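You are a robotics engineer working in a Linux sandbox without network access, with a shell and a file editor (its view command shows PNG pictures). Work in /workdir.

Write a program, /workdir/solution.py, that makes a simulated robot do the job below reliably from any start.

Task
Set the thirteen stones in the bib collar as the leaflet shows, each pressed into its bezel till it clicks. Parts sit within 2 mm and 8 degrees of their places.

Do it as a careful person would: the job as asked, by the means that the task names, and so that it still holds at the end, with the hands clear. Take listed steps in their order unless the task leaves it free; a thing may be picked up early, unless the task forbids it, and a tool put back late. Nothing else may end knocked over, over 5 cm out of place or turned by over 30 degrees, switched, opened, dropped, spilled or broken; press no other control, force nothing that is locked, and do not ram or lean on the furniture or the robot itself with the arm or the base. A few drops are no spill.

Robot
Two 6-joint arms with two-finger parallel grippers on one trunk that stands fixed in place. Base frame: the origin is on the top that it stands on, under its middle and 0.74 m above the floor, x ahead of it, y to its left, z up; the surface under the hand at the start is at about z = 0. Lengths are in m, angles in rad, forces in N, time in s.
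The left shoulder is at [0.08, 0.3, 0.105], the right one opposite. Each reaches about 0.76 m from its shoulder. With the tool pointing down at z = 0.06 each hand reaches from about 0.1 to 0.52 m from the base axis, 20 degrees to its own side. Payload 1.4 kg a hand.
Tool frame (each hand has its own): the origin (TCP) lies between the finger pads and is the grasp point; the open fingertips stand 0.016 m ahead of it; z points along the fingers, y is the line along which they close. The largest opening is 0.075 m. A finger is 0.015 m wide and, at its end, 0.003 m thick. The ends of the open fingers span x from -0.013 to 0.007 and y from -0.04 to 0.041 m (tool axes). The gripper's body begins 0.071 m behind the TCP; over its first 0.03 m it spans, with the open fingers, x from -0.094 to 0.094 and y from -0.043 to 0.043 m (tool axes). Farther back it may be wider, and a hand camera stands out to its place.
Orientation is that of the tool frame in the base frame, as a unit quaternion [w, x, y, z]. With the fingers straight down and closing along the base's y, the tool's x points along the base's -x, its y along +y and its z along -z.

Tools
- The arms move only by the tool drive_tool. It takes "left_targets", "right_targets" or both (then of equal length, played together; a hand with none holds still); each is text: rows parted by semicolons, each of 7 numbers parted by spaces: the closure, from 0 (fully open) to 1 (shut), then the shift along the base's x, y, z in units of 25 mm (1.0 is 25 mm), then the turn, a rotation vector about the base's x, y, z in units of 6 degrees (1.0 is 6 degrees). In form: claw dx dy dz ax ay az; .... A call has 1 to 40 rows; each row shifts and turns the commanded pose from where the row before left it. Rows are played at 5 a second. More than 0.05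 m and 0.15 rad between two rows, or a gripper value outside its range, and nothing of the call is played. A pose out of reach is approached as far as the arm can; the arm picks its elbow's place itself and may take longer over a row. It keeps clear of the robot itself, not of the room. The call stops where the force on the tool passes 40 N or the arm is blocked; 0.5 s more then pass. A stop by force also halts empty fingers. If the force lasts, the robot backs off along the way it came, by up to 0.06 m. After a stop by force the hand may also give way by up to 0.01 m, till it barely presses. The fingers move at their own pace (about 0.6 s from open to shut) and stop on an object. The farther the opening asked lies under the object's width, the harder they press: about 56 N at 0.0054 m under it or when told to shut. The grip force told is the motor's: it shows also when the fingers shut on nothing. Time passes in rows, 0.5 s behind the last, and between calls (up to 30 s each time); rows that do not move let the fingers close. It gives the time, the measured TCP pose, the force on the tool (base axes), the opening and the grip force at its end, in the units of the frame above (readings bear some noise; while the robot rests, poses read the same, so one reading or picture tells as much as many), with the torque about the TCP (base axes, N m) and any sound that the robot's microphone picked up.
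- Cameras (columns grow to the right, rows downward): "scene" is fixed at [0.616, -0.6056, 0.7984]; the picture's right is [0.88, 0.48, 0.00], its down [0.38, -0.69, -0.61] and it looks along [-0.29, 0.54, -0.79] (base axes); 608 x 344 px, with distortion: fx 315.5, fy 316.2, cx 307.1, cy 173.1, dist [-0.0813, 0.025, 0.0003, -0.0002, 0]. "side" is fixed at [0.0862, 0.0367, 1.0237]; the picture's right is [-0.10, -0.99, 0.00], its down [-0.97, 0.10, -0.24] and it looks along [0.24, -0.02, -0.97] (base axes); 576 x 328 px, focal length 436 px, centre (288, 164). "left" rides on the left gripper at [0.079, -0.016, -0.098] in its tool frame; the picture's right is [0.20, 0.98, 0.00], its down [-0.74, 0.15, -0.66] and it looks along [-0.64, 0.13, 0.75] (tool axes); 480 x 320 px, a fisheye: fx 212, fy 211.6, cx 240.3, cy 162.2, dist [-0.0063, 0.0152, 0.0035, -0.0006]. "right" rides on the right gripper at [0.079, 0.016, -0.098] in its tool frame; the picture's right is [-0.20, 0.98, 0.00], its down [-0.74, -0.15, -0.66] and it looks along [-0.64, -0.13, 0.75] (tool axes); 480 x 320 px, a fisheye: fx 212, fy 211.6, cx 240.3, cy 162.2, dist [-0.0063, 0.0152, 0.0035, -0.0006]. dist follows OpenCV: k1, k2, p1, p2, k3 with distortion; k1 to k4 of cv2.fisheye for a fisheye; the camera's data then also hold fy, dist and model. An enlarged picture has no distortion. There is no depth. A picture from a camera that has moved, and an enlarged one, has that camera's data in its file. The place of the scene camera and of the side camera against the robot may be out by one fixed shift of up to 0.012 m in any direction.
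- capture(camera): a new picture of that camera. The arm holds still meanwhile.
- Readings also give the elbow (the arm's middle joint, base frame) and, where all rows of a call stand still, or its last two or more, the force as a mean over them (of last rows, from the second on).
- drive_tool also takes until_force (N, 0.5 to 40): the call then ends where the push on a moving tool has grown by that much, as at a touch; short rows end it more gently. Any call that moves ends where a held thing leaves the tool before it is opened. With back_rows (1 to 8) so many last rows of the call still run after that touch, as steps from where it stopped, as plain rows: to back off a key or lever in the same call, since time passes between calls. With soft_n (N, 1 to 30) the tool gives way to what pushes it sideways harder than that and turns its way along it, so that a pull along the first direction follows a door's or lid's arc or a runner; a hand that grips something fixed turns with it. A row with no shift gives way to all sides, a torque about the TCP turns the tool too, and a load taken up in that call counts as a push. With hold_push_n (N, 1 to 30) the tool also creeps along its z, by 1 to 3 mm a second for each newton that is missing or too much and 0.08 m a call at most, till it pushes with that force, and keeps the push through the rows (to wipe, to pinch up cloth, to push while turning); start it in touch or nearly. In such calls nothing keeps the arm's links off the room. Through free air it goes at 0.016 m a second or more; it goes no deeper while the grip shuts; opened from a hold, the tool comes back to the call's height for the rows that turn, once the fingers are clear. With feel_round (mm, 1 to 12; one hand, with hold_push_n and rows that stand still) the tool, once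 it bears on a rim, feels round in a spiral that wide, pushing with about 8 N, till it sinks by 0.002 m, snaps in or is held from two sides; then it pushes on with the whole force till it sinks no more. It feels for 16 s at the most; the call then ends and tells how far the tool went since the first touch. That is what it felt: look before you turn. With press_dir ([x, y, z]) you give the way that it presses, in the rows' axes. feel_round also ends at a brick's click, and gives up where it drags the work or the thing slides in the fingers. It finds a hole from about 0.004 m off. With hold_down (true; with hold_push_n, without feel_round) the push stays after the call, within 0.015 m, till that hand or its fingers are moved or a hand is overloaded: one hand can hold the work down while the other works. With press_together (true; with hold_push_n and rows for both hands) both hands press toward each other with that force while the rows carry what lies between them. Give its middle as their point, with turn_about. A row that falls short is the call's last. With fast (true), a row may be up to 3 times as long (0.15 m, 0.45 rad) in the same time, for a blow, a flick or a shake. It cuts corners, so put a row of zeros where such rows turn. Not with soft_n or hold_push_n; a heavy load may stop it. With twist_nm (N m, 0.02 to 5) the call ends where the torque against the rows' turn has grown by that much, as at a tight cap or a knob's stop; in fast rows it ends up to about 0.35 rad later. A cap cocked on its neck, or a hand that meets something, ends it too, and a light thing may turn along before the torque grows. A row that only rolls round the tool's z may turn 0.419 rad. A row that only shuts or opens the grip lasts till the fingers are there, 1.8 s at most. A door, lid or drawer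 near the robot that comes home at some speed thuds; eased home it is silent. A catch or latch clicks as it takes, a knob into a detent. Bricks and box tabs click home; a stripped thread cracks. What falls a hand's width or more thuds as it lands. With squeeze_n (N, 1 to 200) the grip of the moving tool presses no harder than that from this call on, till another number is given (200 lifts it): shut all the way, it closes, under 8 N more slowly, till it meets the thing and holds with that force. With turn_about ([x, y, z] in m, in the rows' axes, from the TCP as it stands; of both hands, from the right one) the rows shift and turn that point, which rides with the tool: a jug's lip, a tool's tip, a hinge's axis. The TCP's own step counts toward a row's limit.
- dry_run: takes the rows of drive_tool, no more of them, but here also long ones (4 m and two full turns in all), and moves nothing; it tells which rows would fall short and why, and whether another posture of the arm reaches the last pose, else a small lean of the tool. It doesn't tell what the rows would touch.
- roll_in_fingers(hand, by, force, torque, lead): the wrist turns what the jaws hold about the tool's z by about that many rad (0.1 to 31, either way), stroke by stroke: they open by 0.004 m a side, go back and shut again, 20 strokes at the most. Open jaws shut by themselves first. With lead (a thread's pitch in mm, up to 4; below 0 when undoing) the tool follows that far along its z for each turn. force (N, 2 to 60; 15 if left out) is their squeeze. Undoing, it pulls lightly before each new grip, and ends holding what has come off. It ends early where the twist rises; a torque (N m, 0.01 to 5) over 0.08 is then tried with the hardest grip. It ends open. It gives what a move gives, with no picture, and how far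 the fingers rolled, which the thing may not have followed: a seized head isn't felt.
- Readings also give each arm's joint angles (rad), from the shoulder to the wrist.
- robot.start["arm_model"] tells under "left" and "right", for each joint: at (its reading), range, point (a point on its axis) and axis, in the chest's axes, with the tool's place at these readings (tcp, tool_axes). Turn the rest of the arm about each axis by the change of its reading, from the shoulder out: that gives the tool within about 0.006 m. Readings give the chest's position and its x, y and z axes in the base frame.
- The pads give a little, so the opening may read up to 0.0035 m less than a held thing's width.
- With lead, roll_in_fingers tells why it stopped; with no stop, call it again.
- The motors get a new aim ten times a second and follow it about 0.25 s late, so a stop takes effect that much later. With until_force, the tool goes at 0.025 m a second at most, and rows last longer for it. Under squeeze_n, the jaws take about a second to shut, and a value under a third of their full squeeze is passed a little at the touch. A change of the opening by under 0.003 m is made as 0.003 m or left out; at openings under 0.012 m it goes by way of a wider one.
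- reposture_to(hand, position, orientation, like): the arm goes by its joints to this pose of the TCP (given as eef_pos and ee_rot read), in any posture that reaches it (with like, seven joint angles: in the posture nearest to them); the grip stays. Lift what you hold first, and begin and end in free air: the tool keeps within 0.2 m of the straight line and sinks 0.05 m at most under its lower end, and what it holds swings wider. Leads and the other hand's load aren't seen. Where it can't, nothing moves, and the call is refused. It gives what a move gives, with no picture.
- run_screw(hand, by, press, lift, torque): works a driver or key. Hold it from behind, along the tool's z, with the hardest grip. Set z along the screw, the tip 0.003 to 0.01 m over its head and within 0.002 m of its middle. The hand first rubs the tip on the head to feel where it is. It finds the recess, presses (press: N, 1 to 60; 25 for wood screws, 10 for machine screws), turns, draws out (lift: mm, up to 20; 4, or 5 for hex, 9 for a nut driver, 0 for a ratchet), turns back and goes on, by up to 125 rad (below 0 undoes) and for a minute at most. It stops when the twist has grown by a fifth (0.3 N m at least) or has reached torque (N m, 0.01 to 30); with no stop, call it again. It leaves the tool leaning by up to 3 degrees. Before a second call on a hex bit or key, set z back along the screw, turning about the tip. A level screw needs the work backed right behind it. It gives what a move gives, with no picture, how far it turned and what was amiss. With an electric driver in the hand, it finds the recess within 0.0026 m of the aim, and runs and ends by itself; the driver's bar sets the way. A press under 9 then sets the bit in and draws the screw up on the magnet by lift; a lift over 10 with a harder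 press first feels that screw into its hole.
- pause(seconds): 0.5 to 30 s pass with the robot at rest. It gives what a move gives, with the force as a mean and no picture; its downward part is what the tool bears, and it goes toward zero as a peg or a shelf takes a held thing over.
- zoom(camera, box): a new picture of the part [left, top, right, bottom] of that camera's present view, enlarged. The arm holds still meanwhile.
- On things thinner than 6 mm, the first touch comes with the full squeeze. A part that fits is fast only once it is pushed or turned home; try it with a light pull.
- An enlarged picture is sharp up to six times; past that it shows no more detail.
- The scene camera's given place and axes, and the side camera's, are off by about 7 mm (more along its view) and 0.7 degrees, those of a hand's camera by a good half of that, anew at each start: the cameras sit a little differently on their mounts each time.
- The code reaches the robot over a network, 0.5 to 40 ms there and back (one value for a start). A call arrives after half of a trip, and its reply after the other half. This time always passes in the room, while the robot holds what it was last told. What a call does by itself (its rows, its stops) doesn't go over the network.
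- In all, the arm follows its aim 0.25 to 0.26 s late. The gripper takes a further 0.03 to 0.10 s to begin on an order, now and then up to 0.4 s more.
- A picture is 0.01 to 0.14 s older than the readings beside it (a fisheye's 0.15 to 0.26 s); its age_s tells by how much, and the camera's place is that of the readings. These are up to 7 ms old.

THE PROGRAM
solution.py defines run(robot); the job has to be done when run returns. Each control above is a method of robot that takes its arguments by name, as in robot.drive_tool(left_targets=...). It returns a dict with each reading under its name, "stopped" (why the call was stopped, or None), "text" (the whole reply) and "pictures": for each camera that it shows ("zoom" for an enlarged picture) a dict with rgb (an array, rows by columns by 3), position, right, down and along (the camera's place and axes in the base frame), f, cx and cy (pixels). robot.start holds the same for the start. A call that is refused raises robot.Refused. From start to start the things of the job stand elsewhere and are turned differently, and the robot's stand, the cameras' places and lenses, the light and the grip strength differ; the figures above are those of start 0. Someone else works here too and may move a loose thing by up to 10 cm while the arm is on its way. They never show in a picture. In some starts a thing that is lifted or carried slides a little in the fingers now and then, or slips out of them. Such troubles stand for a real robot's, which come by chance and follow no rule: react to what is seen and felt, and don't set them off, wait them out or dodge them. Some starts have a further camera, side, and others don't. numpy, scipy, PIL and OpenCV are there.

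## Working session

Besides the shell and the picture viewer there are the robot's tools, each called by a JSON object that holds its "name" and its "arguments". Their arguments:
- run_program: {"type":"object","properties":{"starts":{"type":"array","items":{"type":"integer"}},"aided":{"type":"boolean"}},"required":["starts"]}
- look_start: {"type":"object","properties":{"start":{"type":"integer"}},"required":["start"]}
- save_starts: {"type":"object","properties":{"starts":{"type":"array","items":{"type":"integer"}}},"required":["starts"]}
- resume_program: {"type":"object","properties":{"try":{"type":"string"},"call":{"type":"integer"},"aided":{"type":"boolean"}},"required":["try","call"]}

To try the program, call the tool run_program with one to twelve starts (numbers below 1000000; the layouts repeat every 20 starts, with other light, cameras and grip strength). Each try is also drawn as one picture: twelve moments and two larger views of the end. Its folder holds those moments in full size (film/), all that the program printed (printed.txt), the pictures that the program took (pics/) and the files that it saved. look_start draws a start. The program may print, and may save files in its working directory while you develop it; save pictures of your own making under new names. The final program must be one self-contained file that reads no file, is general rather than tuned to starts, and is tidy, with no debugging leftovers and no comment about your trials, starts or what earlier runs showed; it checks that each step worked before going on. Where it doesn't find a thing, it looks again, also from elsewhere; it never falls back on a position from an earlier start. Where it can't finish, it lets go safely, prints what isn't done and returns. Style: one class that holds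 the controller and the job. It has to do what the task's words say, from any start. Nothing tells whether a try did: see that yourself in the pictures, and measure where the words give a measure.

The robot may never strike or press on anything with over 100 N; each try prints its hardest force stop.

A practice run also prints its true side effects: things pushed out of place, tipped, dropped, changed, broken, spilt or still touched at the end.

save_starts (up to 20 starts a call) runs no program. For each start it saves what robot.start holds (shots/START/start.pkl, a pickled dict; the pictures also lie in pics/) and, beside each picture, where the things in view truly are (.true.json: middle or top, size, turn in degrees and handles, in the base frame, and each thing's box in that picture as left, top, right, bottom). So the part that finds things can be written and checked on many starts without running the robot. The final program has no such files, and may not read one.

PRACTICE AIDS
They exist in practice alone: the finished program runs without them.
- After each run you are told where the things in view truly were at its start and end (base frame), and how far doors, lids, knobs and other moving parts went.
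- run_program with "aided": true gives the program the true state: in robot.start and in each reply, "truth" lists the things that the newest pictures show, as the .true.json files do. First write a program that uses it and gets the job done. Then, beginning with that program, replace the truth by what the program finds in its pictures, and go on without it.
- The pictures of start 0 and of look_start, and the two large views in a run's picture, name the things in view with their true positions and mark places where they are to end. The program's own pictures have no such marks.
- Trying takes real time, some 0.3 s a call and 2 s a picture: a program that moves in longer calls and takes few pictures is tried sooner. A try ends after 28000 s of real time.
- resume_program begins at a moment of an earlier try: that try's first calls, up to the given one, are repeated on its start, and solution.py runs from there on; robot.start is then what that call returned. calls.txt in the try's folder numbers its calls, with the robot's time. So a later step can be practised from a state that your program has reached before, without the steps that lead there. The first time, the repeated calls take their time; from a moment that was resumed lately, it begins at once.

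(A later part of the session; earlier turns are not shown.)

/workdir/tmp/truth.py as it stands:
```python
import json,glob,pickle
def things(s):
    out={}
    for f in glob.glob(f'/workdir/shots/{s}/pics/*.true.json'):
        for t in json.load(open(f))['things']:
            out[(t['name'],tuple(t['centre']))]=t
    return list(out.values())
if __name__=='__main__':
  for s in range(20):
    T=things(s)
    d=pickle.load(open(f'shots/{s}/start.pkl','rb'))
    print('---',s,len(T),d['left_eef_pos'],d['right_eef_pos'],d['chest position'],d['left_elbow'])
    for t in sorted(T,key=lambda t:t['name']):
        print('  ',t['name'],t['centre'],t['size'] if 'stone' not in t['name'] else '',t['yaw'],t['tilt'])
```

```bash
cd /workdir; python3 tmp/truth.py | tail -n +150
```

```text
   teal round stone [0.305, 0.154, 0.018]  94.0 0
   white oval stone [0.361, 0.236, 0.006]  -175.0 0
   white oval stone [0.313, 0.0, 0.018]  -80.0 0
   yellow round stone [0.401, 0.043, 0.018]  -30.0 0
--- 9 16 [0.3969, 0.2959, 0.1152] [0.398, -0.2964, 0.1206] [-0.0001, 0.0002, 0.1051] [0.193, 0.2991, 0.3443]
   beige project board [0.365, -0.02, 0.009] [0.68, 0.3, 0.017] -90.0 0
   bib collar [0.378, -0.02, 0.015] [0.182, 0.241, 0.008] -90.0 0
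   blue square stone [0.448, -0.31, 0.018]  85.0 0
   blue square stone [0.264, -0.284, 0.018]  171.0 0
   green drop stone [0.268, 0.271, 0.018]  88.0 0
   leaflet [0.632, -0.023, 0.133] [0.42, 0.193, 0.265] -92.0 0
   purple hexagon stone [0.198, -0.154, 0.006]  -118.0 0
   red round stone [0.441, -0.257, 0.018]  130.0 0
   red round stone [0.434, -0.156, 0.018]  38.0 0
   teal round stone [0.488, -0.179, 0.018]  -158.0 0
   teal round stone [0.468, 0.121, 0.018]  37.0 0
   teal round stone [0.329, -0.193, 0.018]  -75.0 0
   teal round stone [0.248, 0.171, 0.018]  -128.0 0
   white oval stone [0.418, 0.244, 0.018]  -146.0 0
   white oval stone [0.22, 0.216, 0.018]  121.0 0
   yellow round stone [0.399, 0.119, 0.018]  106.0 0
--- 10 16 [0.3976, 0.2954, 0.105] [0.3992, -0.2963, 0.1275] [0.0001, -0.0001, 0.1049] [0.1921, 0.2989, 0.344]
   beige project board [0.365, -0.02, 0.009] [0.68, 0.3, 0.017] -90.0 0
   bib collar [0.378, -0.02, 0.015] [0.182, 0.241, 0.008] -90.0 0
   blue square stone [0.326, -0.304, 0.018]  88.0 0
   blue square stone [0.244, -0.22, 0.018]  23.0 0
   green drop stone [0.208, 0.164, 0.014]  -80.0 48
   leaflet [0.628, 0.003, 0.133] [0.42, 0.193, 0.265] -89.0 0
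   purple hexagon stone [0.098, -0.072, 0.006]  -11.0 0
   red round stone [0.409, -0.274, 0.018]  161.0 0
   red round stone [0.426, -0.192, 0.018]  -147.0 0
   teal round stone [0.364, 0.097, 0.018]  -151.0 0
   teal round stone [0.396, 0.189, 0.018]  33.0 0
   teal round stone [0.38, -0.213, 0.018]  -153.0 0
   teal round stone [0.291, 0.285, 0.018]  119.0 0
   white oval stone [0.459, 0.216, 0.018]  88.0 0
   white oval stone [0.192, -0.133, 0.006]  23.0 180
   yellow round stone [0.459, 0.156, 0.018]  -138.0 0
--- 11 16 [0.3966, 0.296, 0.1155] [0.3974, -0.2958, 0.1205] [-0.0, -0.0001, 0.1051] [0.193, 0.2992, 0.3438]
   beige project board [0.365, -0.02, 0.009] [0.68, 0.3, 0.017] -90.0 0
   bib collar [0.378, -0.02, 0.015] [0.182, 0.241, 0.008] -90.0 0
   blue square stone [0.363, -0.378, 0.006]  -63.0 0
   blue square stone [0.235, -0.175, 0.018]  -52.0 0
   green drop stone [0.298, 0.301, 0.018]  -98.0 0
   leaflet [0.623, -0.02, 0.133] [0.42, 0.193, 0.265] -90.0 0
   purple hexagon stone [0.207, -0.223, 0.011]  90.0 54
   red round stone [0.433, -0.377, 0.006]  -81.0 0
   red round stone [0.359, -0.192, 0.018]  103.0 0
   teal round stone [0.49, 0.13, 0.018]  -142.0 0
   teal round stone [0.34, 0.168, 0.018]  -116.0 0
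   teal round stone [0.402, -0.247, 0.018]  75.0 0
   teal round stone [0.187, -0.026, 0.007]  81.0 136
   white oval stone [0.41, 0.268, 0.018]  -165.0 0
   white oval stone [0.23, 0.152, 0.018]  -111.0 0
   yellow round stone [0.371, 0.207, 0.018]  -93.0 0
--- 12 16 [0.3971, 0.2956, 0.1118] [0.3981, -0.2958, 0.1215] [0.0002, -0.0001, 0.1051] [0.1929, 0.299, 0.3438]
   beige project board [0.365, 0.03, 0.009] [0.68, 0.3, 0.017] -90.0 0
   bib collar [0.378, 0.03, 0.015] [0.182, 0.241, 0.008] -90.0 0
   blue square stone [0.462, -0.221, 0.018]  152.0 0
   blue square stone [0.26, -0.246, 0.018]  -88.0 0
   green drop stone [0.263, -0.148, 0.018]  92.0 0
   leaflet [0.634, -0.009, 0.133] [0.42, 0.193, 0.265] -90.0 0
   purple hexagon stone [0.208, -0.08, 0.012]  -109.0 54
   red round stone [0.413, -0.21, 0.018]  -117.0 0
   red round stone [0.481, 0.163, 0.018]  61.0 0
   teal round stone [0.388, 0.167, 0.018]  180.0 0
   teal round stone [0.422, 0.188, 0.018]  108.0 0
   teal round stone [0.497, -0.095, 0.018]  -149.0 0
   teal round stone [0.258, 0.208, 0.018]  172.0 0
   white oval stone [0.355, 0.325, 0.018]  -3.0 0
   white oval stone [0.199, 0.205, 0.006]  -15.0 0
   yellow round stone [0.461, 0.255, 0.018]  -134.0 0
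--- 13 16 [0.3955, 0.296, 0.1154] [0.3974, -0.2959, 0.1215] [-0.0, 0.0001, 0.1051] [0.1931, 0.299, 0.344]
   beige project board [0.365, -0.12, 0.009] [0.68, 0.3, 0.017] -90.0 0
   bib collar [0.378, -0.12, 0.015] [0.182, 0.241, 0.008] -90.0 0
   blue square stone [0.344, -0.432, 0.018]  -81.0 0
   blue square stone [0.193, -0.177, 0.006]  151.0 180
   green drop stone [0.312, 0.081, 0.018]  61.0 0
   leaflet [0.636, -0.069, 0.133] [0.42, 0.193, 0.265] -91.0 0
   purple hexagon stone [0.149, -0.296, 0.006]  -121.0 0
   red round stone [0.359, -0.474, 0.006]  44.0 0
   red round stone [0.364, -0.321, 0.018]  43.0 0
   teal round stone [0.419, -0.246, 0.018]  86.0 0
   teal round stone [0.431, 0.104, 0.018]  100.0 0
   teal round stone [0.49, -0.298, 0.018]  -179.0 0
   teal round stone [0.28, 0.231, 0.006]  59.0 0
   white oval stone [0.445, 0.161, 0.018]  44.0 0
   white oval stone [0.197, 0.067, 0.006]  -19.0 0
   yellow round stone [0.482, 0.008, 0.018]  88.0 0
--- 14 16 [0.3965, 0.2962, 0.1154] [0.3973, -0.2956, 0.1211] [-0.0, 0.0002, 0.1051] [0.193, 0.2988, 0.3441]
   beige project board [0.315, -0.07, 0.009] [0.68, 0.3, 0.017] -90.0 0
   bib collar [0.328, -0.07, 0.015] [0.182, 0.241, 0.008] -90.0 0
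   blue square stone [0.342, -0.311, 0.018]  -78.0 0
   blue square stone [0.267, -0.342, 0.018]  75.0 0
   green drop stone [0.207, 0.159, 0.018]  6.0 0
   leaflet [0.573, -0.07, 0.133] [0.42, 0.193, 0.265] -90.0 0
   purple hexagon stone [0.213, -0.26, 0.018]  -74.0 0
   red round stone [0.362, -0.345, 0.018]  -141.0 0
   red round stone [0.288, -0.299, 0.018]  -54.0 0
   teal round stone [0.298, 0.131, 0.018]  166.0 0
   teal round stone [0.321, -0.191, 0.018]  -180.0 0
   teal round stone [0.342, -0.229, 0.018]  -150.0 0
   teal round stone [0.226, 0.284, 0.008]  1.0 90
   white oval stone [0.324, 0.226, 0.018]  37.0 0
   white oval stone [0.261, 0.123, 0.018]  -139.0 0
   yellow round stone [0.361, 0.129, 0.018]  -70.0 0
--- 15 16 [0.3955, 0.2965, 0.1149] [0.3971, -0.296, 0.1206] [-0.0001, 0.0, 0.105] [0.193, 0.2989, 0.3441]
   beige project board [0.365, -0.12, 0.009] [0.68, 0.3, 0.017] -90.0 0
   bib collar [0.378, -0.12, 0.015] [0.182, 0.241, 0.008] -90.0 0
   blue square stone [0.439, -0.397, 0.018]  36.0 0
   blue square stone [0.199, -0.23, 0.006]  82.0 0
   green drop stone [0.293, 0.124, 0.018]  87.0 0
   leaflet [0.626, -0.106, 0.133] [0.42, 0.193, 0.265] -90.0 0
   purple hexagon stone [0.246, -0.284, 0.018]  176.0 0
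   red round stone [0.486, -0.356, 0.018]  -148.0 0
   red round stone [0.397, -0.321, 0.018]  -174.0 0
   teal round stone [0.326, 0.035, 0.018]  -96.0 0
   teal round stone [0.437, -0.26, 0.018]  149.0 0
   teal round stone [0.477, -0.268, 0.018]  -112.0 0
   teal round stone [0.164, 0.096, 0.006]  51.0 0
   white oval stone [0.415, 0.16, 0.018]  -97.0 0
   white oval stone [0.254, 0.213, 0.018]  41.0 0
   yellow round stone [0.383, 0.001, 0.018]  32.0 0
--- 16 16 [0.3966, 0.2958, 0.1153] [0.3976, -0.2955, 0.1203] [0.0, -0.0001, 0.105] [0.1931, 0.2989, 0.3439]
   beige project board [0.365, -0.12, 0.009] [0.68, 0.3, 0.017] -90.0 0
   bib collar [0.378, -0.12, 0.015] [0.182, 0.241, 0.008] -90.0 0
   blue square stone [0.411, -0.417, 0.018]  -51.0 0
   blue square stone [0.196, -0.132, 0.006]  -154.0 0
   green drop stone [0.293, 0.176, 0.018]  144.0 0
   leaflet [0.634, -0.119, 0.133] [0.42, 0.193, 0.265] -89.0 0
   purple hexagon stone [0.189, -0.297, 0.006]  127.0 180
   red round stone [0.355, -0.48, 0.006]  -163.0 0
   red round stone [0.434, -0.335, 0.018]  -66.0 0
   teal round stone [0.474, 0.071, 0.018]  -137.0 0
   teal round stone [0.474, 0.001, 0.018]  -99.0 0
   teal round stone [0.324, -0.259, 0.018]  140.0 0
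   teal round stone [0.219, 0.062, 0.018]  -133.0 0
   white oval stone [0.474, 0.141, 0.018]  -102.0 0
   white oval stone [0.312, 0.126, 0.018]  47.0 0
   yellow round stone [0.439, 0.062, 0.018]  -38.0 0
--- 17 16 [0.3977, 0.2962, 0.1047] [0.3979, -0.2955, 0.12] [-0.0001, -0.0001, 0.1051] [0.193, 0.299, 0.3441]
   beige project board [0.365, -0.12, 0.009] [0.68, 0.3, 0.017] -90.0 0
   bib collar [0.378, -0.12, 0.015] [0.182, 0.241, 0.008] -90.0 0
   blue square stone [0.441, -0.457, 0.018]  -101.0 0
   blue square stone [0.197, -0.137, 0.006]  -91.0 0
   green drop stone [0.219, 0.131, 0.018]  139.0 0
   leaflet [0.637, -0.13, 0.133] [0.42, 0.193, 0.265] -90.0 0
   purple hexagon stone [0.201, -0.257, 0.006]  -115.0 0
   red round stone [0.446, -0.386, 0.018]  81.0 0
   red round stone [0.384, -0.265, 0.018]  -169.0 0
   teal round stone [0.431, 0.03, 0.018]  -83.0 0
   teal round stone [0.443, 0.08, 0.018]  98.0 0
   teal round stone [0.489, -0.324, 0.018]  -40.0 0
   teal round stone [0.234, 0.038, 0.018]  15.0 0
   white oval stone [0.474, 0.158, 0.018]  -43.0 0
   white oval stone [0.258, 0.125, 0.018]  3.0 0
   yellow round stone [0.332, -0.232, 0.018]  -97.0 0
--- 18 16 [0.3972, 0.2963, 0.1096] [0.397, -0.2964, 0.1207] [0.0001, -0.0, 0.1051] [0.193, 0.299, 0.3441]
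   beige project board [0.365, -0.12, 0.009] [0.68, 0.3, 0.017] -90.0 0
   bib collar [0.378, -0.12, 0.015] [0.182, 0.241, 0.008] -90.0 0
   blue square stone [0.367, -0.44, 0.018]  -89.0 0
   blue square stone [0.249, -0.266, 0.018]  0.0 0
   green drop stone [0.312, 0.203, 0.018]  -115.0 0
   leaflet [0.636, -0.15, 0.133] [0.42, 0.193, 0.265] -89.0 0
   purple hexagon stone [0.197, -0.332, 0.006]  -127.0 0
   red round stone [0.361, -0.38, 0.018]  -28.0 0
   red round stone [0.479, -0.305, 0.018]  -168.0 0
   teal round stone [0.417, -0.241, 0.018]  -6.0 0
   teal round stone [0.427, 0.067, 0.018]  71.0 0
   teal round stone [0.401, -0.281, 0.018]  -171.0 0
   teal round stone [0.294, 0.162, 0.018]  110.0 0
   white oval stone [0.391, 0.172, 0.018]  -151.0 0
   white oval stone [0.293, 0.027, 0.018]  158.0 0
   yellow round stone [0.471, 0.071, 0.018]  74.0 0
--- 19 16 [0.3945, 0.2963, 0.1152] [0.3974, -0.2961, 0.1206] [0.0, -0.0001, 0.105] [0.193, 0.2991, 0.3438]
   beige project board [0.315, -0.07, 0.009] [0.68, 0.3, 0.017] -90.0 0
   bib collar [0.328, -0.07, 0.015] [0.182, 0.241, 0.008] -90.0 0
   blue square stone [0.366, -0.378, 0.018]  26.0 0
   blue square stone [0.217, -0.19, 0.018]  -171.0 0
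   green drop stone [0.176, -0.078, 0.018]  -156.0 0
   leaflet [0.575, -0.046, 0.133] [0.42, 0.193, 0.265] -89.0 0
   purple hexagon stone [0.217, -0.316, 0.018]  165.0 0
   red round stone [0.414, -0.329, 0.018]  130.0 0
   red round stone [0.38, -0.252, 0.018]  68.0 0
   teal round stone [0.319, 0.048, 0.018]  -112.0 0
   teal round stone [0.42, 0.09, 0.018]  157.0 0
   teal round stone [0.386, -0.188, 0.018]  40.0 0
   teal round stone [0.19, 0.226, 0.018]  147.0 0
   white oval stone [0.429, 0.196, 0.018]  145.0 0
   white oval stone [0.14, 0.106, 0.006]  -174.0 180
   yellow round stone [0.445, 0.124, 0.018]  32.0 0
```

View /workdir/tmp/sheet_scene0.png

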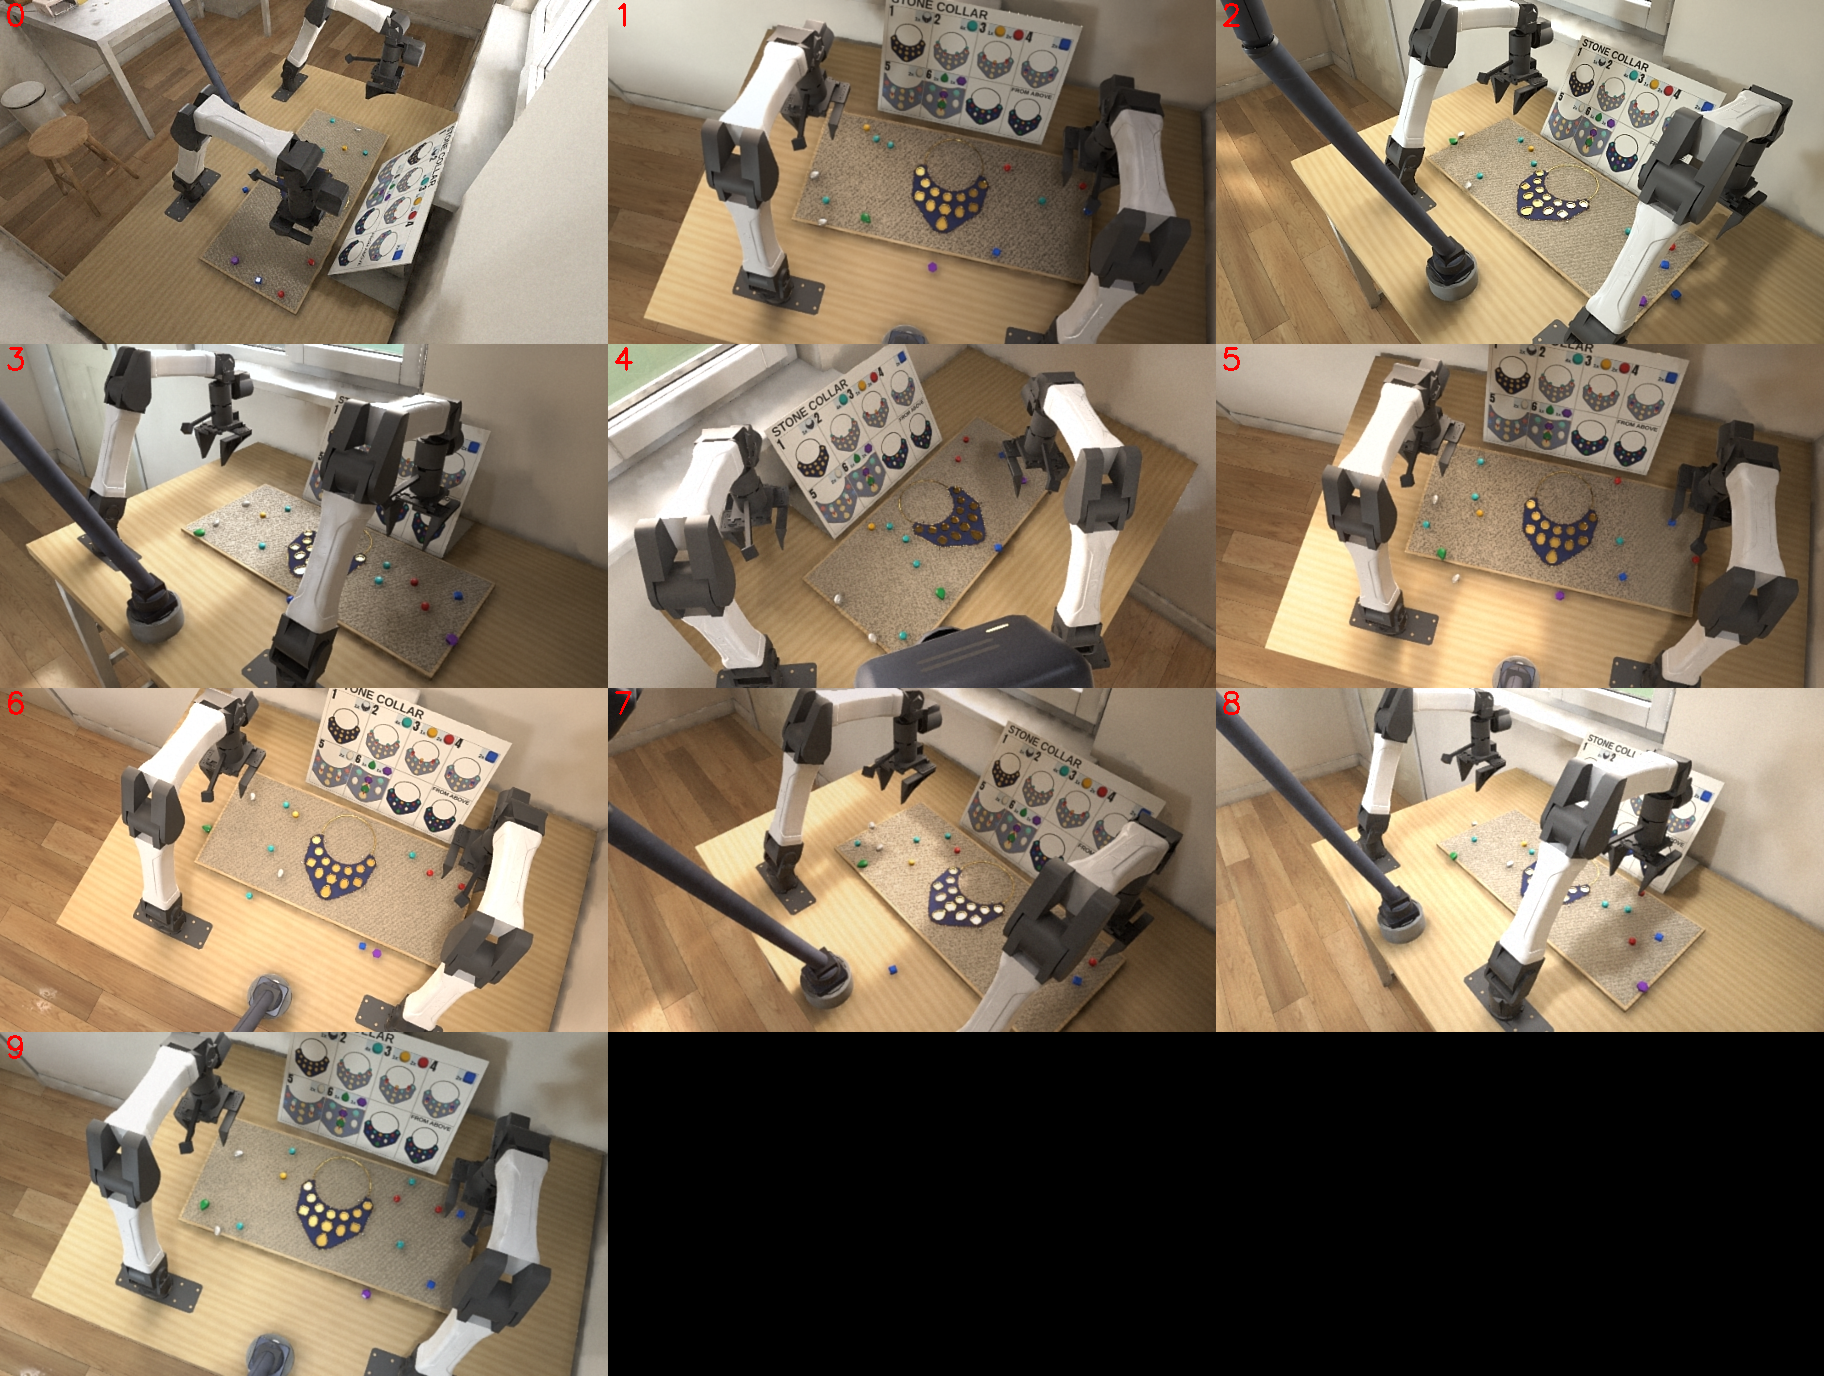

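View /workdir/tmp/sheet_scene1.png

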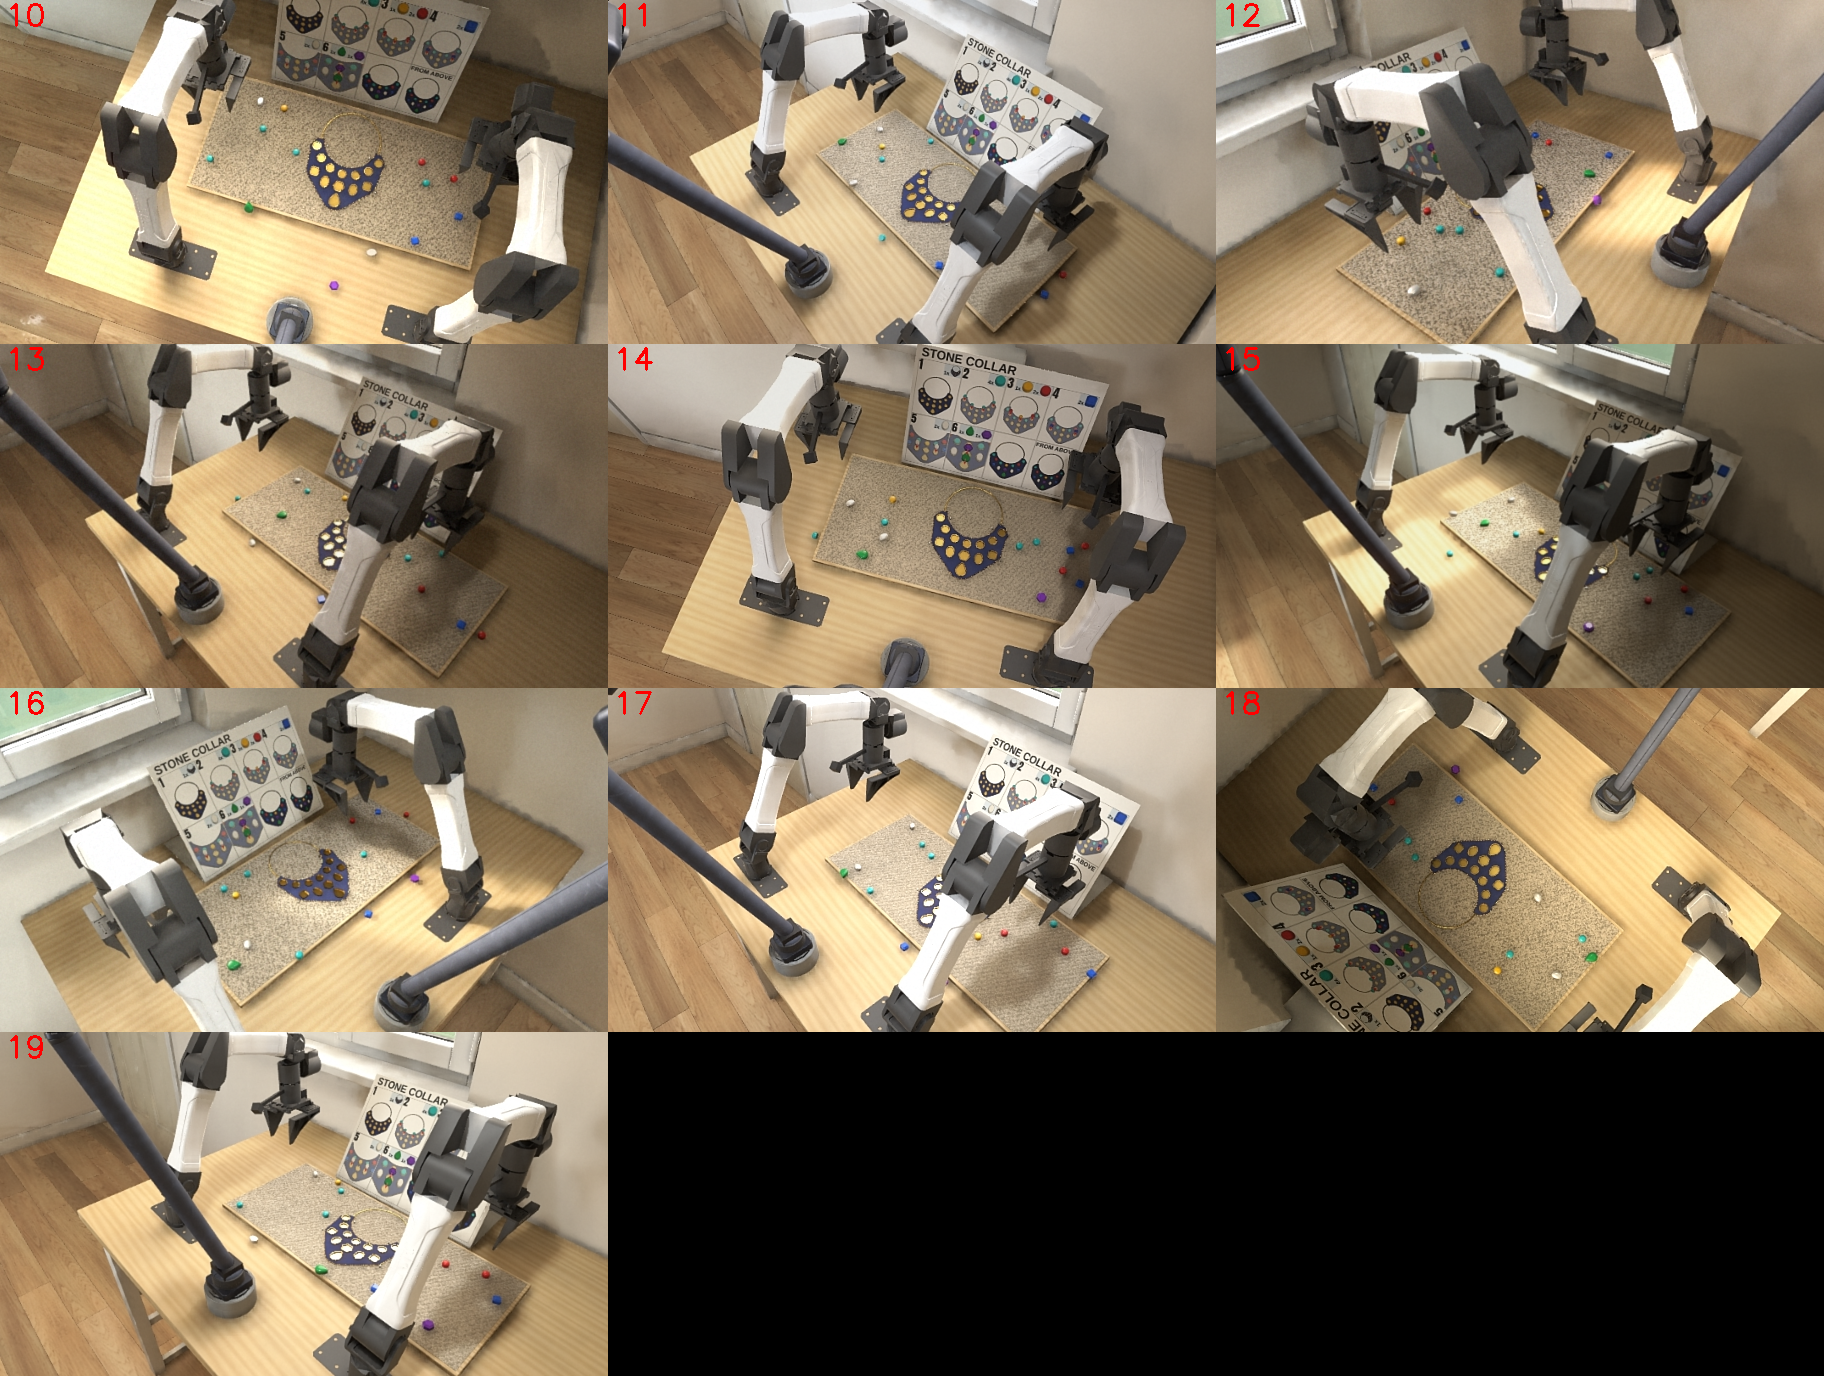

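```bash
cd /workdir; cat > solution.py <<'E'
import numpy as np
def proj(p,X):
    d=np.array(X)-p['position']; z=d@p['along']
    return p['cx']+p['f']*(d@p['right'])/z, p['cy']+p['f']*(d@p['down'])/z
def run(robot):
    print(robot.start.keys())
    print(robot.start.get('truth'))
    r=robot.zoom(camera='scene',box=[265,0,485,145])
    print(r['text']); print({k:(v.shape if k=='rgb' else v) for k,v in r['pictures']['zoom'].items()})
    r=robot.zoom(camera='scene',box=[265,0,380,70])
    r=robot.zoom(camera='scene',box=[370,10,485,85])
    r=robot.zoom(camera='scene',box=[265,60,380,130])
    r=robot.zoom(camera='scene',box=[355,75,470,145])
    r=robot.zoom(camera='scene',box=[290,135,400,235])
    print(r['text']); print({k:(v.shape if k=='rgb' else v) for k,v in r['pictures']['zoom'].items()})
    r=robot.drive_tool(right_targets=';'.join(['0 0 1 0 0 0 0']*10))
    print(r['text']); print(r.keys(), r['pictures'].keys())
    r=robot.capture(camera='right')
    print(r['text'])
    r=robot.zoom(camera='right',box=[180,20,340,180])
    print(r['text']); print({k:(v.shape if k=='rgb' else v) for k,v in r['pictures']['zoom'].items()})
    r=robot.zoom(camera='right',box=[220,20,300,73])
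    print(r['text']); print({k:(v.shape if k=='rgb' else v) for k,v in r['pictures']['zoom'].items()})
    r=robot.zoom(camera='right',box=[120,100,360,260])
    print(r['text']); print({k:(v.shape if k=='rgb' else v) for k,v in r['pictures']['zoom'].items()})
    print(r.get('truth'))
    r=robot.dry_run(right_targets='0 0 10 0 0 0 0;0 0 10 0 0 0 0')
    print(r)
E
```

```text
(no output)
```

{"name": "run_program", "arguments": {"starts": [1], "aided": true}}

```text
start 1: the program ran to its end; ended at 2 s after 12 calls; force stops 0; side effects: none; picture: runs/003_start1/film.png
truly, at the start (base frame, m): teal round stone middle [0.454, 0.178, 0.018], turned 83.0 degrees; teal round stone middle [0.445, 0.14, 0.018], turned 40.0 degrees; teal round stone middle [0.384, -0.238, 0.018], turned 33.0 degrees; teal round stone middle [0.275, 0.252, 0.018], turned -89.0 degrees; red round stone middle [0.442, -0.329, 0.018], turned 125.0 degrees; red round stone middle [0.449, -0.146, 0.018], turned -74.0 degrees; yellow round stone middle [0.478, 0.209, 0.018], turned -74.0 degrees; purple hexagon stone middle [0.181, -0.019, 0.006], turned -40.0 degrees; green drop stone middle [0.254, 0.15, 0.018], turned 148.0 degrees; white oval stone middle [0.33, 0.297, 0.018], turned 35.0 degrees; white oval stone middle [0.223, 0.245, 0.018], turned 17.0 degrees; blue square stone middle [0.383, -0.346, 0.018], turned 29.0 degrees; blue square stone middle [0.243, -0.151, 0.018], turned -14.0 degrees; beige project board middle [0.365, -0.02, 0.009], turned -90.0 degrees; bib collar middle [0.378, -0.02, 0.015], turned -90.0 degrees; leaflet middle [0.633, -0.012, 0.133], turned -91.0 degrees
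truly, at the end (base frame, m): teal round stone middle [0.454, 0.178, 0.018], turned 83.0 degrees; teal round stone middle [0.445, 0.14, 0.018], turned 40.0 degrees; teal round stone middle [0.384, -0.238, 0.018], turned 33.0 degrees; teal round stone middle [0.275, 0.252, 0.018], turned -89.0 degrees; red round stone middle [0.442, -0.329, 0.018], turned 125.0 degrees; red round stone middle [0.449, -0.146, 0.018], turned -74.0 degrees; yellow round stone middle [0.478, 0.209, 0.018], turned -74.0 degrees; purple hexagon stone middle [0.181, -0.019, 0.006], turned -40.0 degrees; green drop stone middle [0.254, 0.15, 0.018], turned 148.0 degrees; white oval stone middle [0.33, 0.297, 0.018], turned 35.0 degrees; white oval stone middle [0.223, 0.245, 0.018], turned 17.0 degrees; blue square stone middle [0.383, -0.346, 0.018], turned 29.0 degrees; blue square stone middle [0.243, -0.151, 0.018], turned -14.0 degrees; beige project board middle [0.365, -0.02, 0.009], turned -90.0 degrees; bib collar middle [0.378, -0.02, 0.015], turned -90.0 degrees; leaflet middle [0.633, -0.012, 0.133], turned -91.0 degrees
1 is at the shoulder); short by 0.241 m and 0.0 rad; no clear posture reaches the last pose from here)', 'truth': [{'name': 'teal round stone', 'centre': [0.454, 0.178, 0.018], 'size': [0.016, 0.016, 0.012], 'yaw': 83.0, 'tilt': 0, 'foot_top_z': [0.012, 0.024]}, {'name': 'teal round stone', 'centre': [0.445, 0.14, 0.018], 'size': [0.016, 0.016, 0.012], 'yaw': 40.0, 'tilt': 0, 'foot_top_z': [0.012, 0.024]}, {'name': 'teal round stone', 'centre': [0.384, -0.238, 0.018], 'size': [0.016, 0.016, 0.012], 'yaw': 33.0, 'tilt': 0, 'foot_top_z': [0.012, 0.024]}, {'name': 'teal round stone', 'centre': [0.275, 0.252, 0.018], 'size': [0.016, 0.016, 0.012], 'yaw': -89.0, 'tilt':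 0, 'foot_top_z': [0.012, 0.024]}, {'name': 'red round stone', 'centre': [0.442, -0.329, 0.018], 'size': [0.016, 0.016, 0.012], 'yaw': 125.0, 'tilt': 0, 'foot_top_z': [0.012, 0.024]}, {'name': 'red round stone', 'centre': [0.449, -0.146, 0.018], 'size': [0.016, 0.016, 0.012], 'yaw': -74.0, 'tilt': 0, 'foot_top_z': [0.012, 0.024]}, {'name': 'yellow round stone', 'centre': [0.478, 0.209, 0.018], 'size': [0.016, 0.016, 0.012], 'yaw': -74.0, 'tilt': 0, 'foot_top_z': [0.012, 0.024]}, {'name': 'purple hexagon stone', 'centre': [0.181, -0.019, 0.006], 'size': [0.022, 0.019, 0.012], 'yaw': -40.0, 'tilt': 180, 'foot_top_z': [0.0, 0.012]}, {'name': 'green drop stone', 'centre': [0.254, 0.15, 0.018], 'size': [0.021, 0.028, 0.012], 'yaw': 148.0, 'tilt': 0, 'foot_top_z': [0.012, 0.024]}, {'name': 'white oval stone', 'centre': [0.33, 0.297, 0.018], 'size': [0.016, 0.023, 0.012], 'yaw': 35.0, 'tilt': 0, 'foot_top_z': [0.012, 0.024]}, {'name': 'white oval stone', 'centre': [0.223, 0.245, 0.018], 'size': [0.016, 0.023, 0.012], 'yaw': 17.0, 'tilt': 0, 'foot_top_z': [0.012, 0.024]}, {'name': 'blue square stone', 'centre': [0.383, -0.346, 0.018], 'size': [0.016, 0.016, 0.012], 'yaw': 29.0, 'tilt': 0, 'foot_top_z': [0.012, 0.024]}, {'name': 'blue square stone', 'centre': [0.243, -0.151, 0.018], 'size': [0.016, 0.016, 0.012], 'yaw': -14.0, 'tilt': 0, 'foot_top_z': [0.012, 0.024]}, {'name': 'beige project board', 'centre': [0.365, -0.02, 0.009], 'size': [0.68, 0.3, 0.017], 'yaw': -90.0, 'tilt': 0, 'foot_top_z': [0.0, 0.017]}, {'name': 'bib collar', 'centre': [0.378, -0.02, 0.015], 'size': [0.182, 0.241, 0.008], 'yaw': -90.0, 'tilt': 0, 'foot_top_z': [0.012, 0.019]}, {'name': 'leaflet', 'centre': [0.633, -0.012, 0.133], 'size': [0.42, 0.193, 0.265], 'yaw': -91.0, 'tilt': 0, 'foot_top_z': [0.0,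 0.265]}], 'pictures': {}}
```

```bash
cd /workdir/runs/003_start1; ls . pics film; cat calls.txt; cut -c1-900 printed.txt | grep -v "^\[{" | head -120
```

```text
.:
calls.txt
film
film.png
pics
printed.txt
solution.py

film:
00_0s.png
01_0s.png
02_0s.png
03_0s.png
04_0s.png
05_0s.png
06_2s.png
07_2s.png
08_2s.png
09_2s.png
10_2s.png
11_2s.png

pics:
000_left.json
000_left.png
000_right.json
000_right.png
000_scene.json
000_scene.png
000_side.json
000_side.png
001_zoom.json
001_zoom.png
002_zoom.json
002_zoom.png
003_zoom.json
003_zoom.png
004_zoom.json
004_zoom.png
005_zoom.json
005_zoom.png
006_zoom.json
006_zoom.png
008_right.json
008_right.png
009_zoom.json
009_zoom.png
010_zoom.json
010_zoom.png
011_zoom.json
011_zoom.png
1 0.0 s zoom
2 0.1 s zoom
3 0.1 s zoom
4 0.1 s zoom
5 0.1 s zoom
6 0.1 s zoom
7 2.2 s drive_tool
8 2.3 s capture
9 2.3 s zoom
10 2.3 s zoom
11 2.3 s zoom
12 2.3 s dry_run
dict_keys(['stopped', 'text', 'clock', 'left_eef_pos', 'left_ee_rot', 'left_force', 'left_moment', 'left_width', 'left_grip_force', 'left_joint angles', 'left_elbow', 'right_eef_pos', 'right_ee_rot', 'right_force', 'right_moment', 'right_width', 'right_grip_force', 'right_joint angles', 'right_elbow', 'chest position', 'chest axes', 'truth', 'pictures', 'arm_model'])
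2.32 times; it has an f, cx and cy of its own
{'position': array([ 0.0088, -0.0171,  0.9652]), 'right': array([ 0.2163, -0.9763,  0.    ]), 'down': array([-0.9079, -0.2011, -0.3678]), 'along': array([ 0.3591,  0.0796, -0.9299]), 'f': 998.9, 'cx': 141.9, 'cy': 410.5, 'age_s': 0.027, 'rgb': (346, 608, 3)}
3.45 times; it has an f, cx and cy of its own
{'position': array([ 0.0088, -0.0171,  0.9652]), 'right': array([ 0.2163, -0.9763,  0.    ]), 'down': array([-0.9079, -0.2011, -0.3678]), 'along': array([ 0.3591,  0.0796, -0.9299]), 'f': 1486.8, 'cx': 172.5, 'cy': 131.5, 'age_s': 0.017, 'rgb': (346, 608, 3)}
clock: 2.2
left_eef_pos: [0.3968, 0.2952, 0.1149]
left_ee_rot: [-0.008, 0.001, 1.0, -0.004]
left_force: [-1.2, -1.1, 0.1]
left_moment: [0.03, -0.01, 0.03]
left_width: 0.0749
left_grip_force: 0.1
left_joint angles: [0.009, 0.44, 0.0, 1.328, 1.389, 1.562, 0.007]
left_elbow: [0.1922, 0.2992, 0.3441]
right_eef_pos: [0.3958, -0.1104, 0.1217]
right_ee_rot: [-0.01, -0.001, 1.0, 0.003]
right_force: [-5.3, -3.7, -2.5]
right_moment: [0.0, -0.05, 0.04]
right_width: 0.0749
right_grip_force: 0.0
right_joint angles: [0.457, 0.651, 0.0, 0.976, 1.529, 1.559, 0.457]
right_elbow: [0.2219, -0.2201, 0.3152]
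right hand out of reach, approached as far as the arm can: row 8 (row 8: joint 4 at its end (1 is at the shoulder); short by 0.012 m and 0.0 rad)
right joints allow a turn about the tool's z of: [1.571, -0.175]
chest position: [-0.0, -0.0001, 0.1049]
chest axes: [[1.0, 0.0, 0.0], [0.0, 1.0, 0.0], [0.0, 0.0, 1.0]]
dict_keys(['stopped', 'text', 'clock', 'left_eef_pos', 'left_ee_rot', 'left_force', 'left_moment', 'left_width', 'left_grip_force', 'left_joint angles', 'left_elbow', 'right_eef_pos', 'right_ee_rot', 'right_force', 'right_moment', 'right_width', 'right_grip_force', 'right_joint angles', 'right_elbow', 'right hand out of reach, approached as far as the arm can', "right joints allow a turn about the tool's z of", 'chest position', 'chest axes', 'truth', 'pictures']) dict_keys([])
taken
2.35 times; it has an f, cx and cy of its own
{'position': array([ 0.3185, -0.0942,  0.2217]), 'right': array([0.2023, 0.9793, 0.002 ]), 'down': array([ 0.75  , -0.1562,  0.6427]), 'along': array([ 0.6298, -0.1285, -0.766 ]), 'f': 497.7, 'cx': 174.3, 'cy': 434.5, 'age_s': 0.24, 'rgb': (480, 480, 3)}
4.95 times; it has an f, cx and cy of its own
{'position': array([ 0.3185, -0.0942,  0.2217]), 'right': array([0.2022, 0.9793, 0.002 ]), 'down': array([ 0.75  , -0.1562,  0.6428]), 'along': array([ 0.6298, -0.1284, -0.766 ]), 'f': 1048.4, 'cx': 119.2, 'cy': 906.4, 'age_s': 0.227, 'rgb': (480, 480, 3)}
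1.63 times; it has an f, cx and cy of its own
{'position': array([ 0.3185, -0.0942,  0.2217]), 'right': array([0.2022, 0.9793, 0.002 ]), 'down': array([ 0.75  , -0.1562,  0.6428]), 'along': array([ 0.6298, -0.1284, -0.766 ]), 'f': 346.4, 'cx': 240.6, 'cy': 200.9, 'age_s': 0.237, 'rgb': (480, 480, 3)}
{'stopped': None, 'text': 'right hand would fall short: row 1, 2 (row 1: joint 4 at its end (1 is at the shoulder); short by 0.241 m and 0.0 rad; no clear posture reaches the last pose from here)', 'right hand would fall short': 'row 1, 2 (row 1: joint 4 at its end (1 is at the shoulder); short by 0.241 m and 0.0 rad; no clear posture reaches the last pose from here)', 'truth': [{'name': 'teal round stone', 'centre': [0.454, 0.178, 0.018], 'size': [0.016, 0.016, 0.012], 'yaw': 83.0, 'tilt': 0, 'foot_top_z': [0.012, 0.024]}, {'name': 'teal round stone', 'centre': [0.445, 0.14, 0.018], 'size': [0.016, 0.016, 0.012], 'yaw': 40.0, 'tilt': 0, 'foot_top_z': [0.012, 0.024]}, {'name': 'teal round stone', 'centre': [0.384, -0.238, 0.018], 'size': [0.016, 0.016, 0.012], 'yaw': 33.0, 'tilt': 0, 'foot_top_z': [0.012, 0.024]}, {'name': 'teal round stone', 'centre': [0.275, 0.252, 0.018], 'size': [0.0
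```

```bash
cd /workdir; cat > tmp/mont.py <<'E'
import sys,cv2,numpy as np
out=sys.argv[1]; cols=int(sys.argv[2]); sc=float(sys.argv[3]); fs=sys.argv[4:]
ims=[cv2.imread(f) for f in fs]
ims=[cv2.resize(i,None,fx=sc,fy=sc,interpolation=cv2.INTER_AREA if sc<1 else cv2.INTER_CUBIC) for i in ims]
H=max(i.shape[0] for i in ims); W=max(i.shape[1] for i in ims)
rows=(len(ims)+cols-1)//cols
S=np.zeros((rows*H,cols*W,3),np.uint8)
for k,(i,f) in enumerate(zip(ims,fs)):
    y,x=k//cols*H,k%cols*W
    S[y:y+i.shape[0],x:x+i.shape[1]]=i
    cv2.putText(S,f.split('/')[-1].split('.')[0],(x+3,y+12),0,0.4,(0,0,255),1)
cv2.imwrite(out,S)
E
P=runs/003_start1/pics; python3 tmp/mont.py tmp/m.png 3 1 $P/00[1-6]_zoom.png; python3 tmp/mont.py tmp/m2.png 4 1 $P/008_right.png $P/009_zoom.png $P/01*_zoom.png
```

```text
(no output)
```

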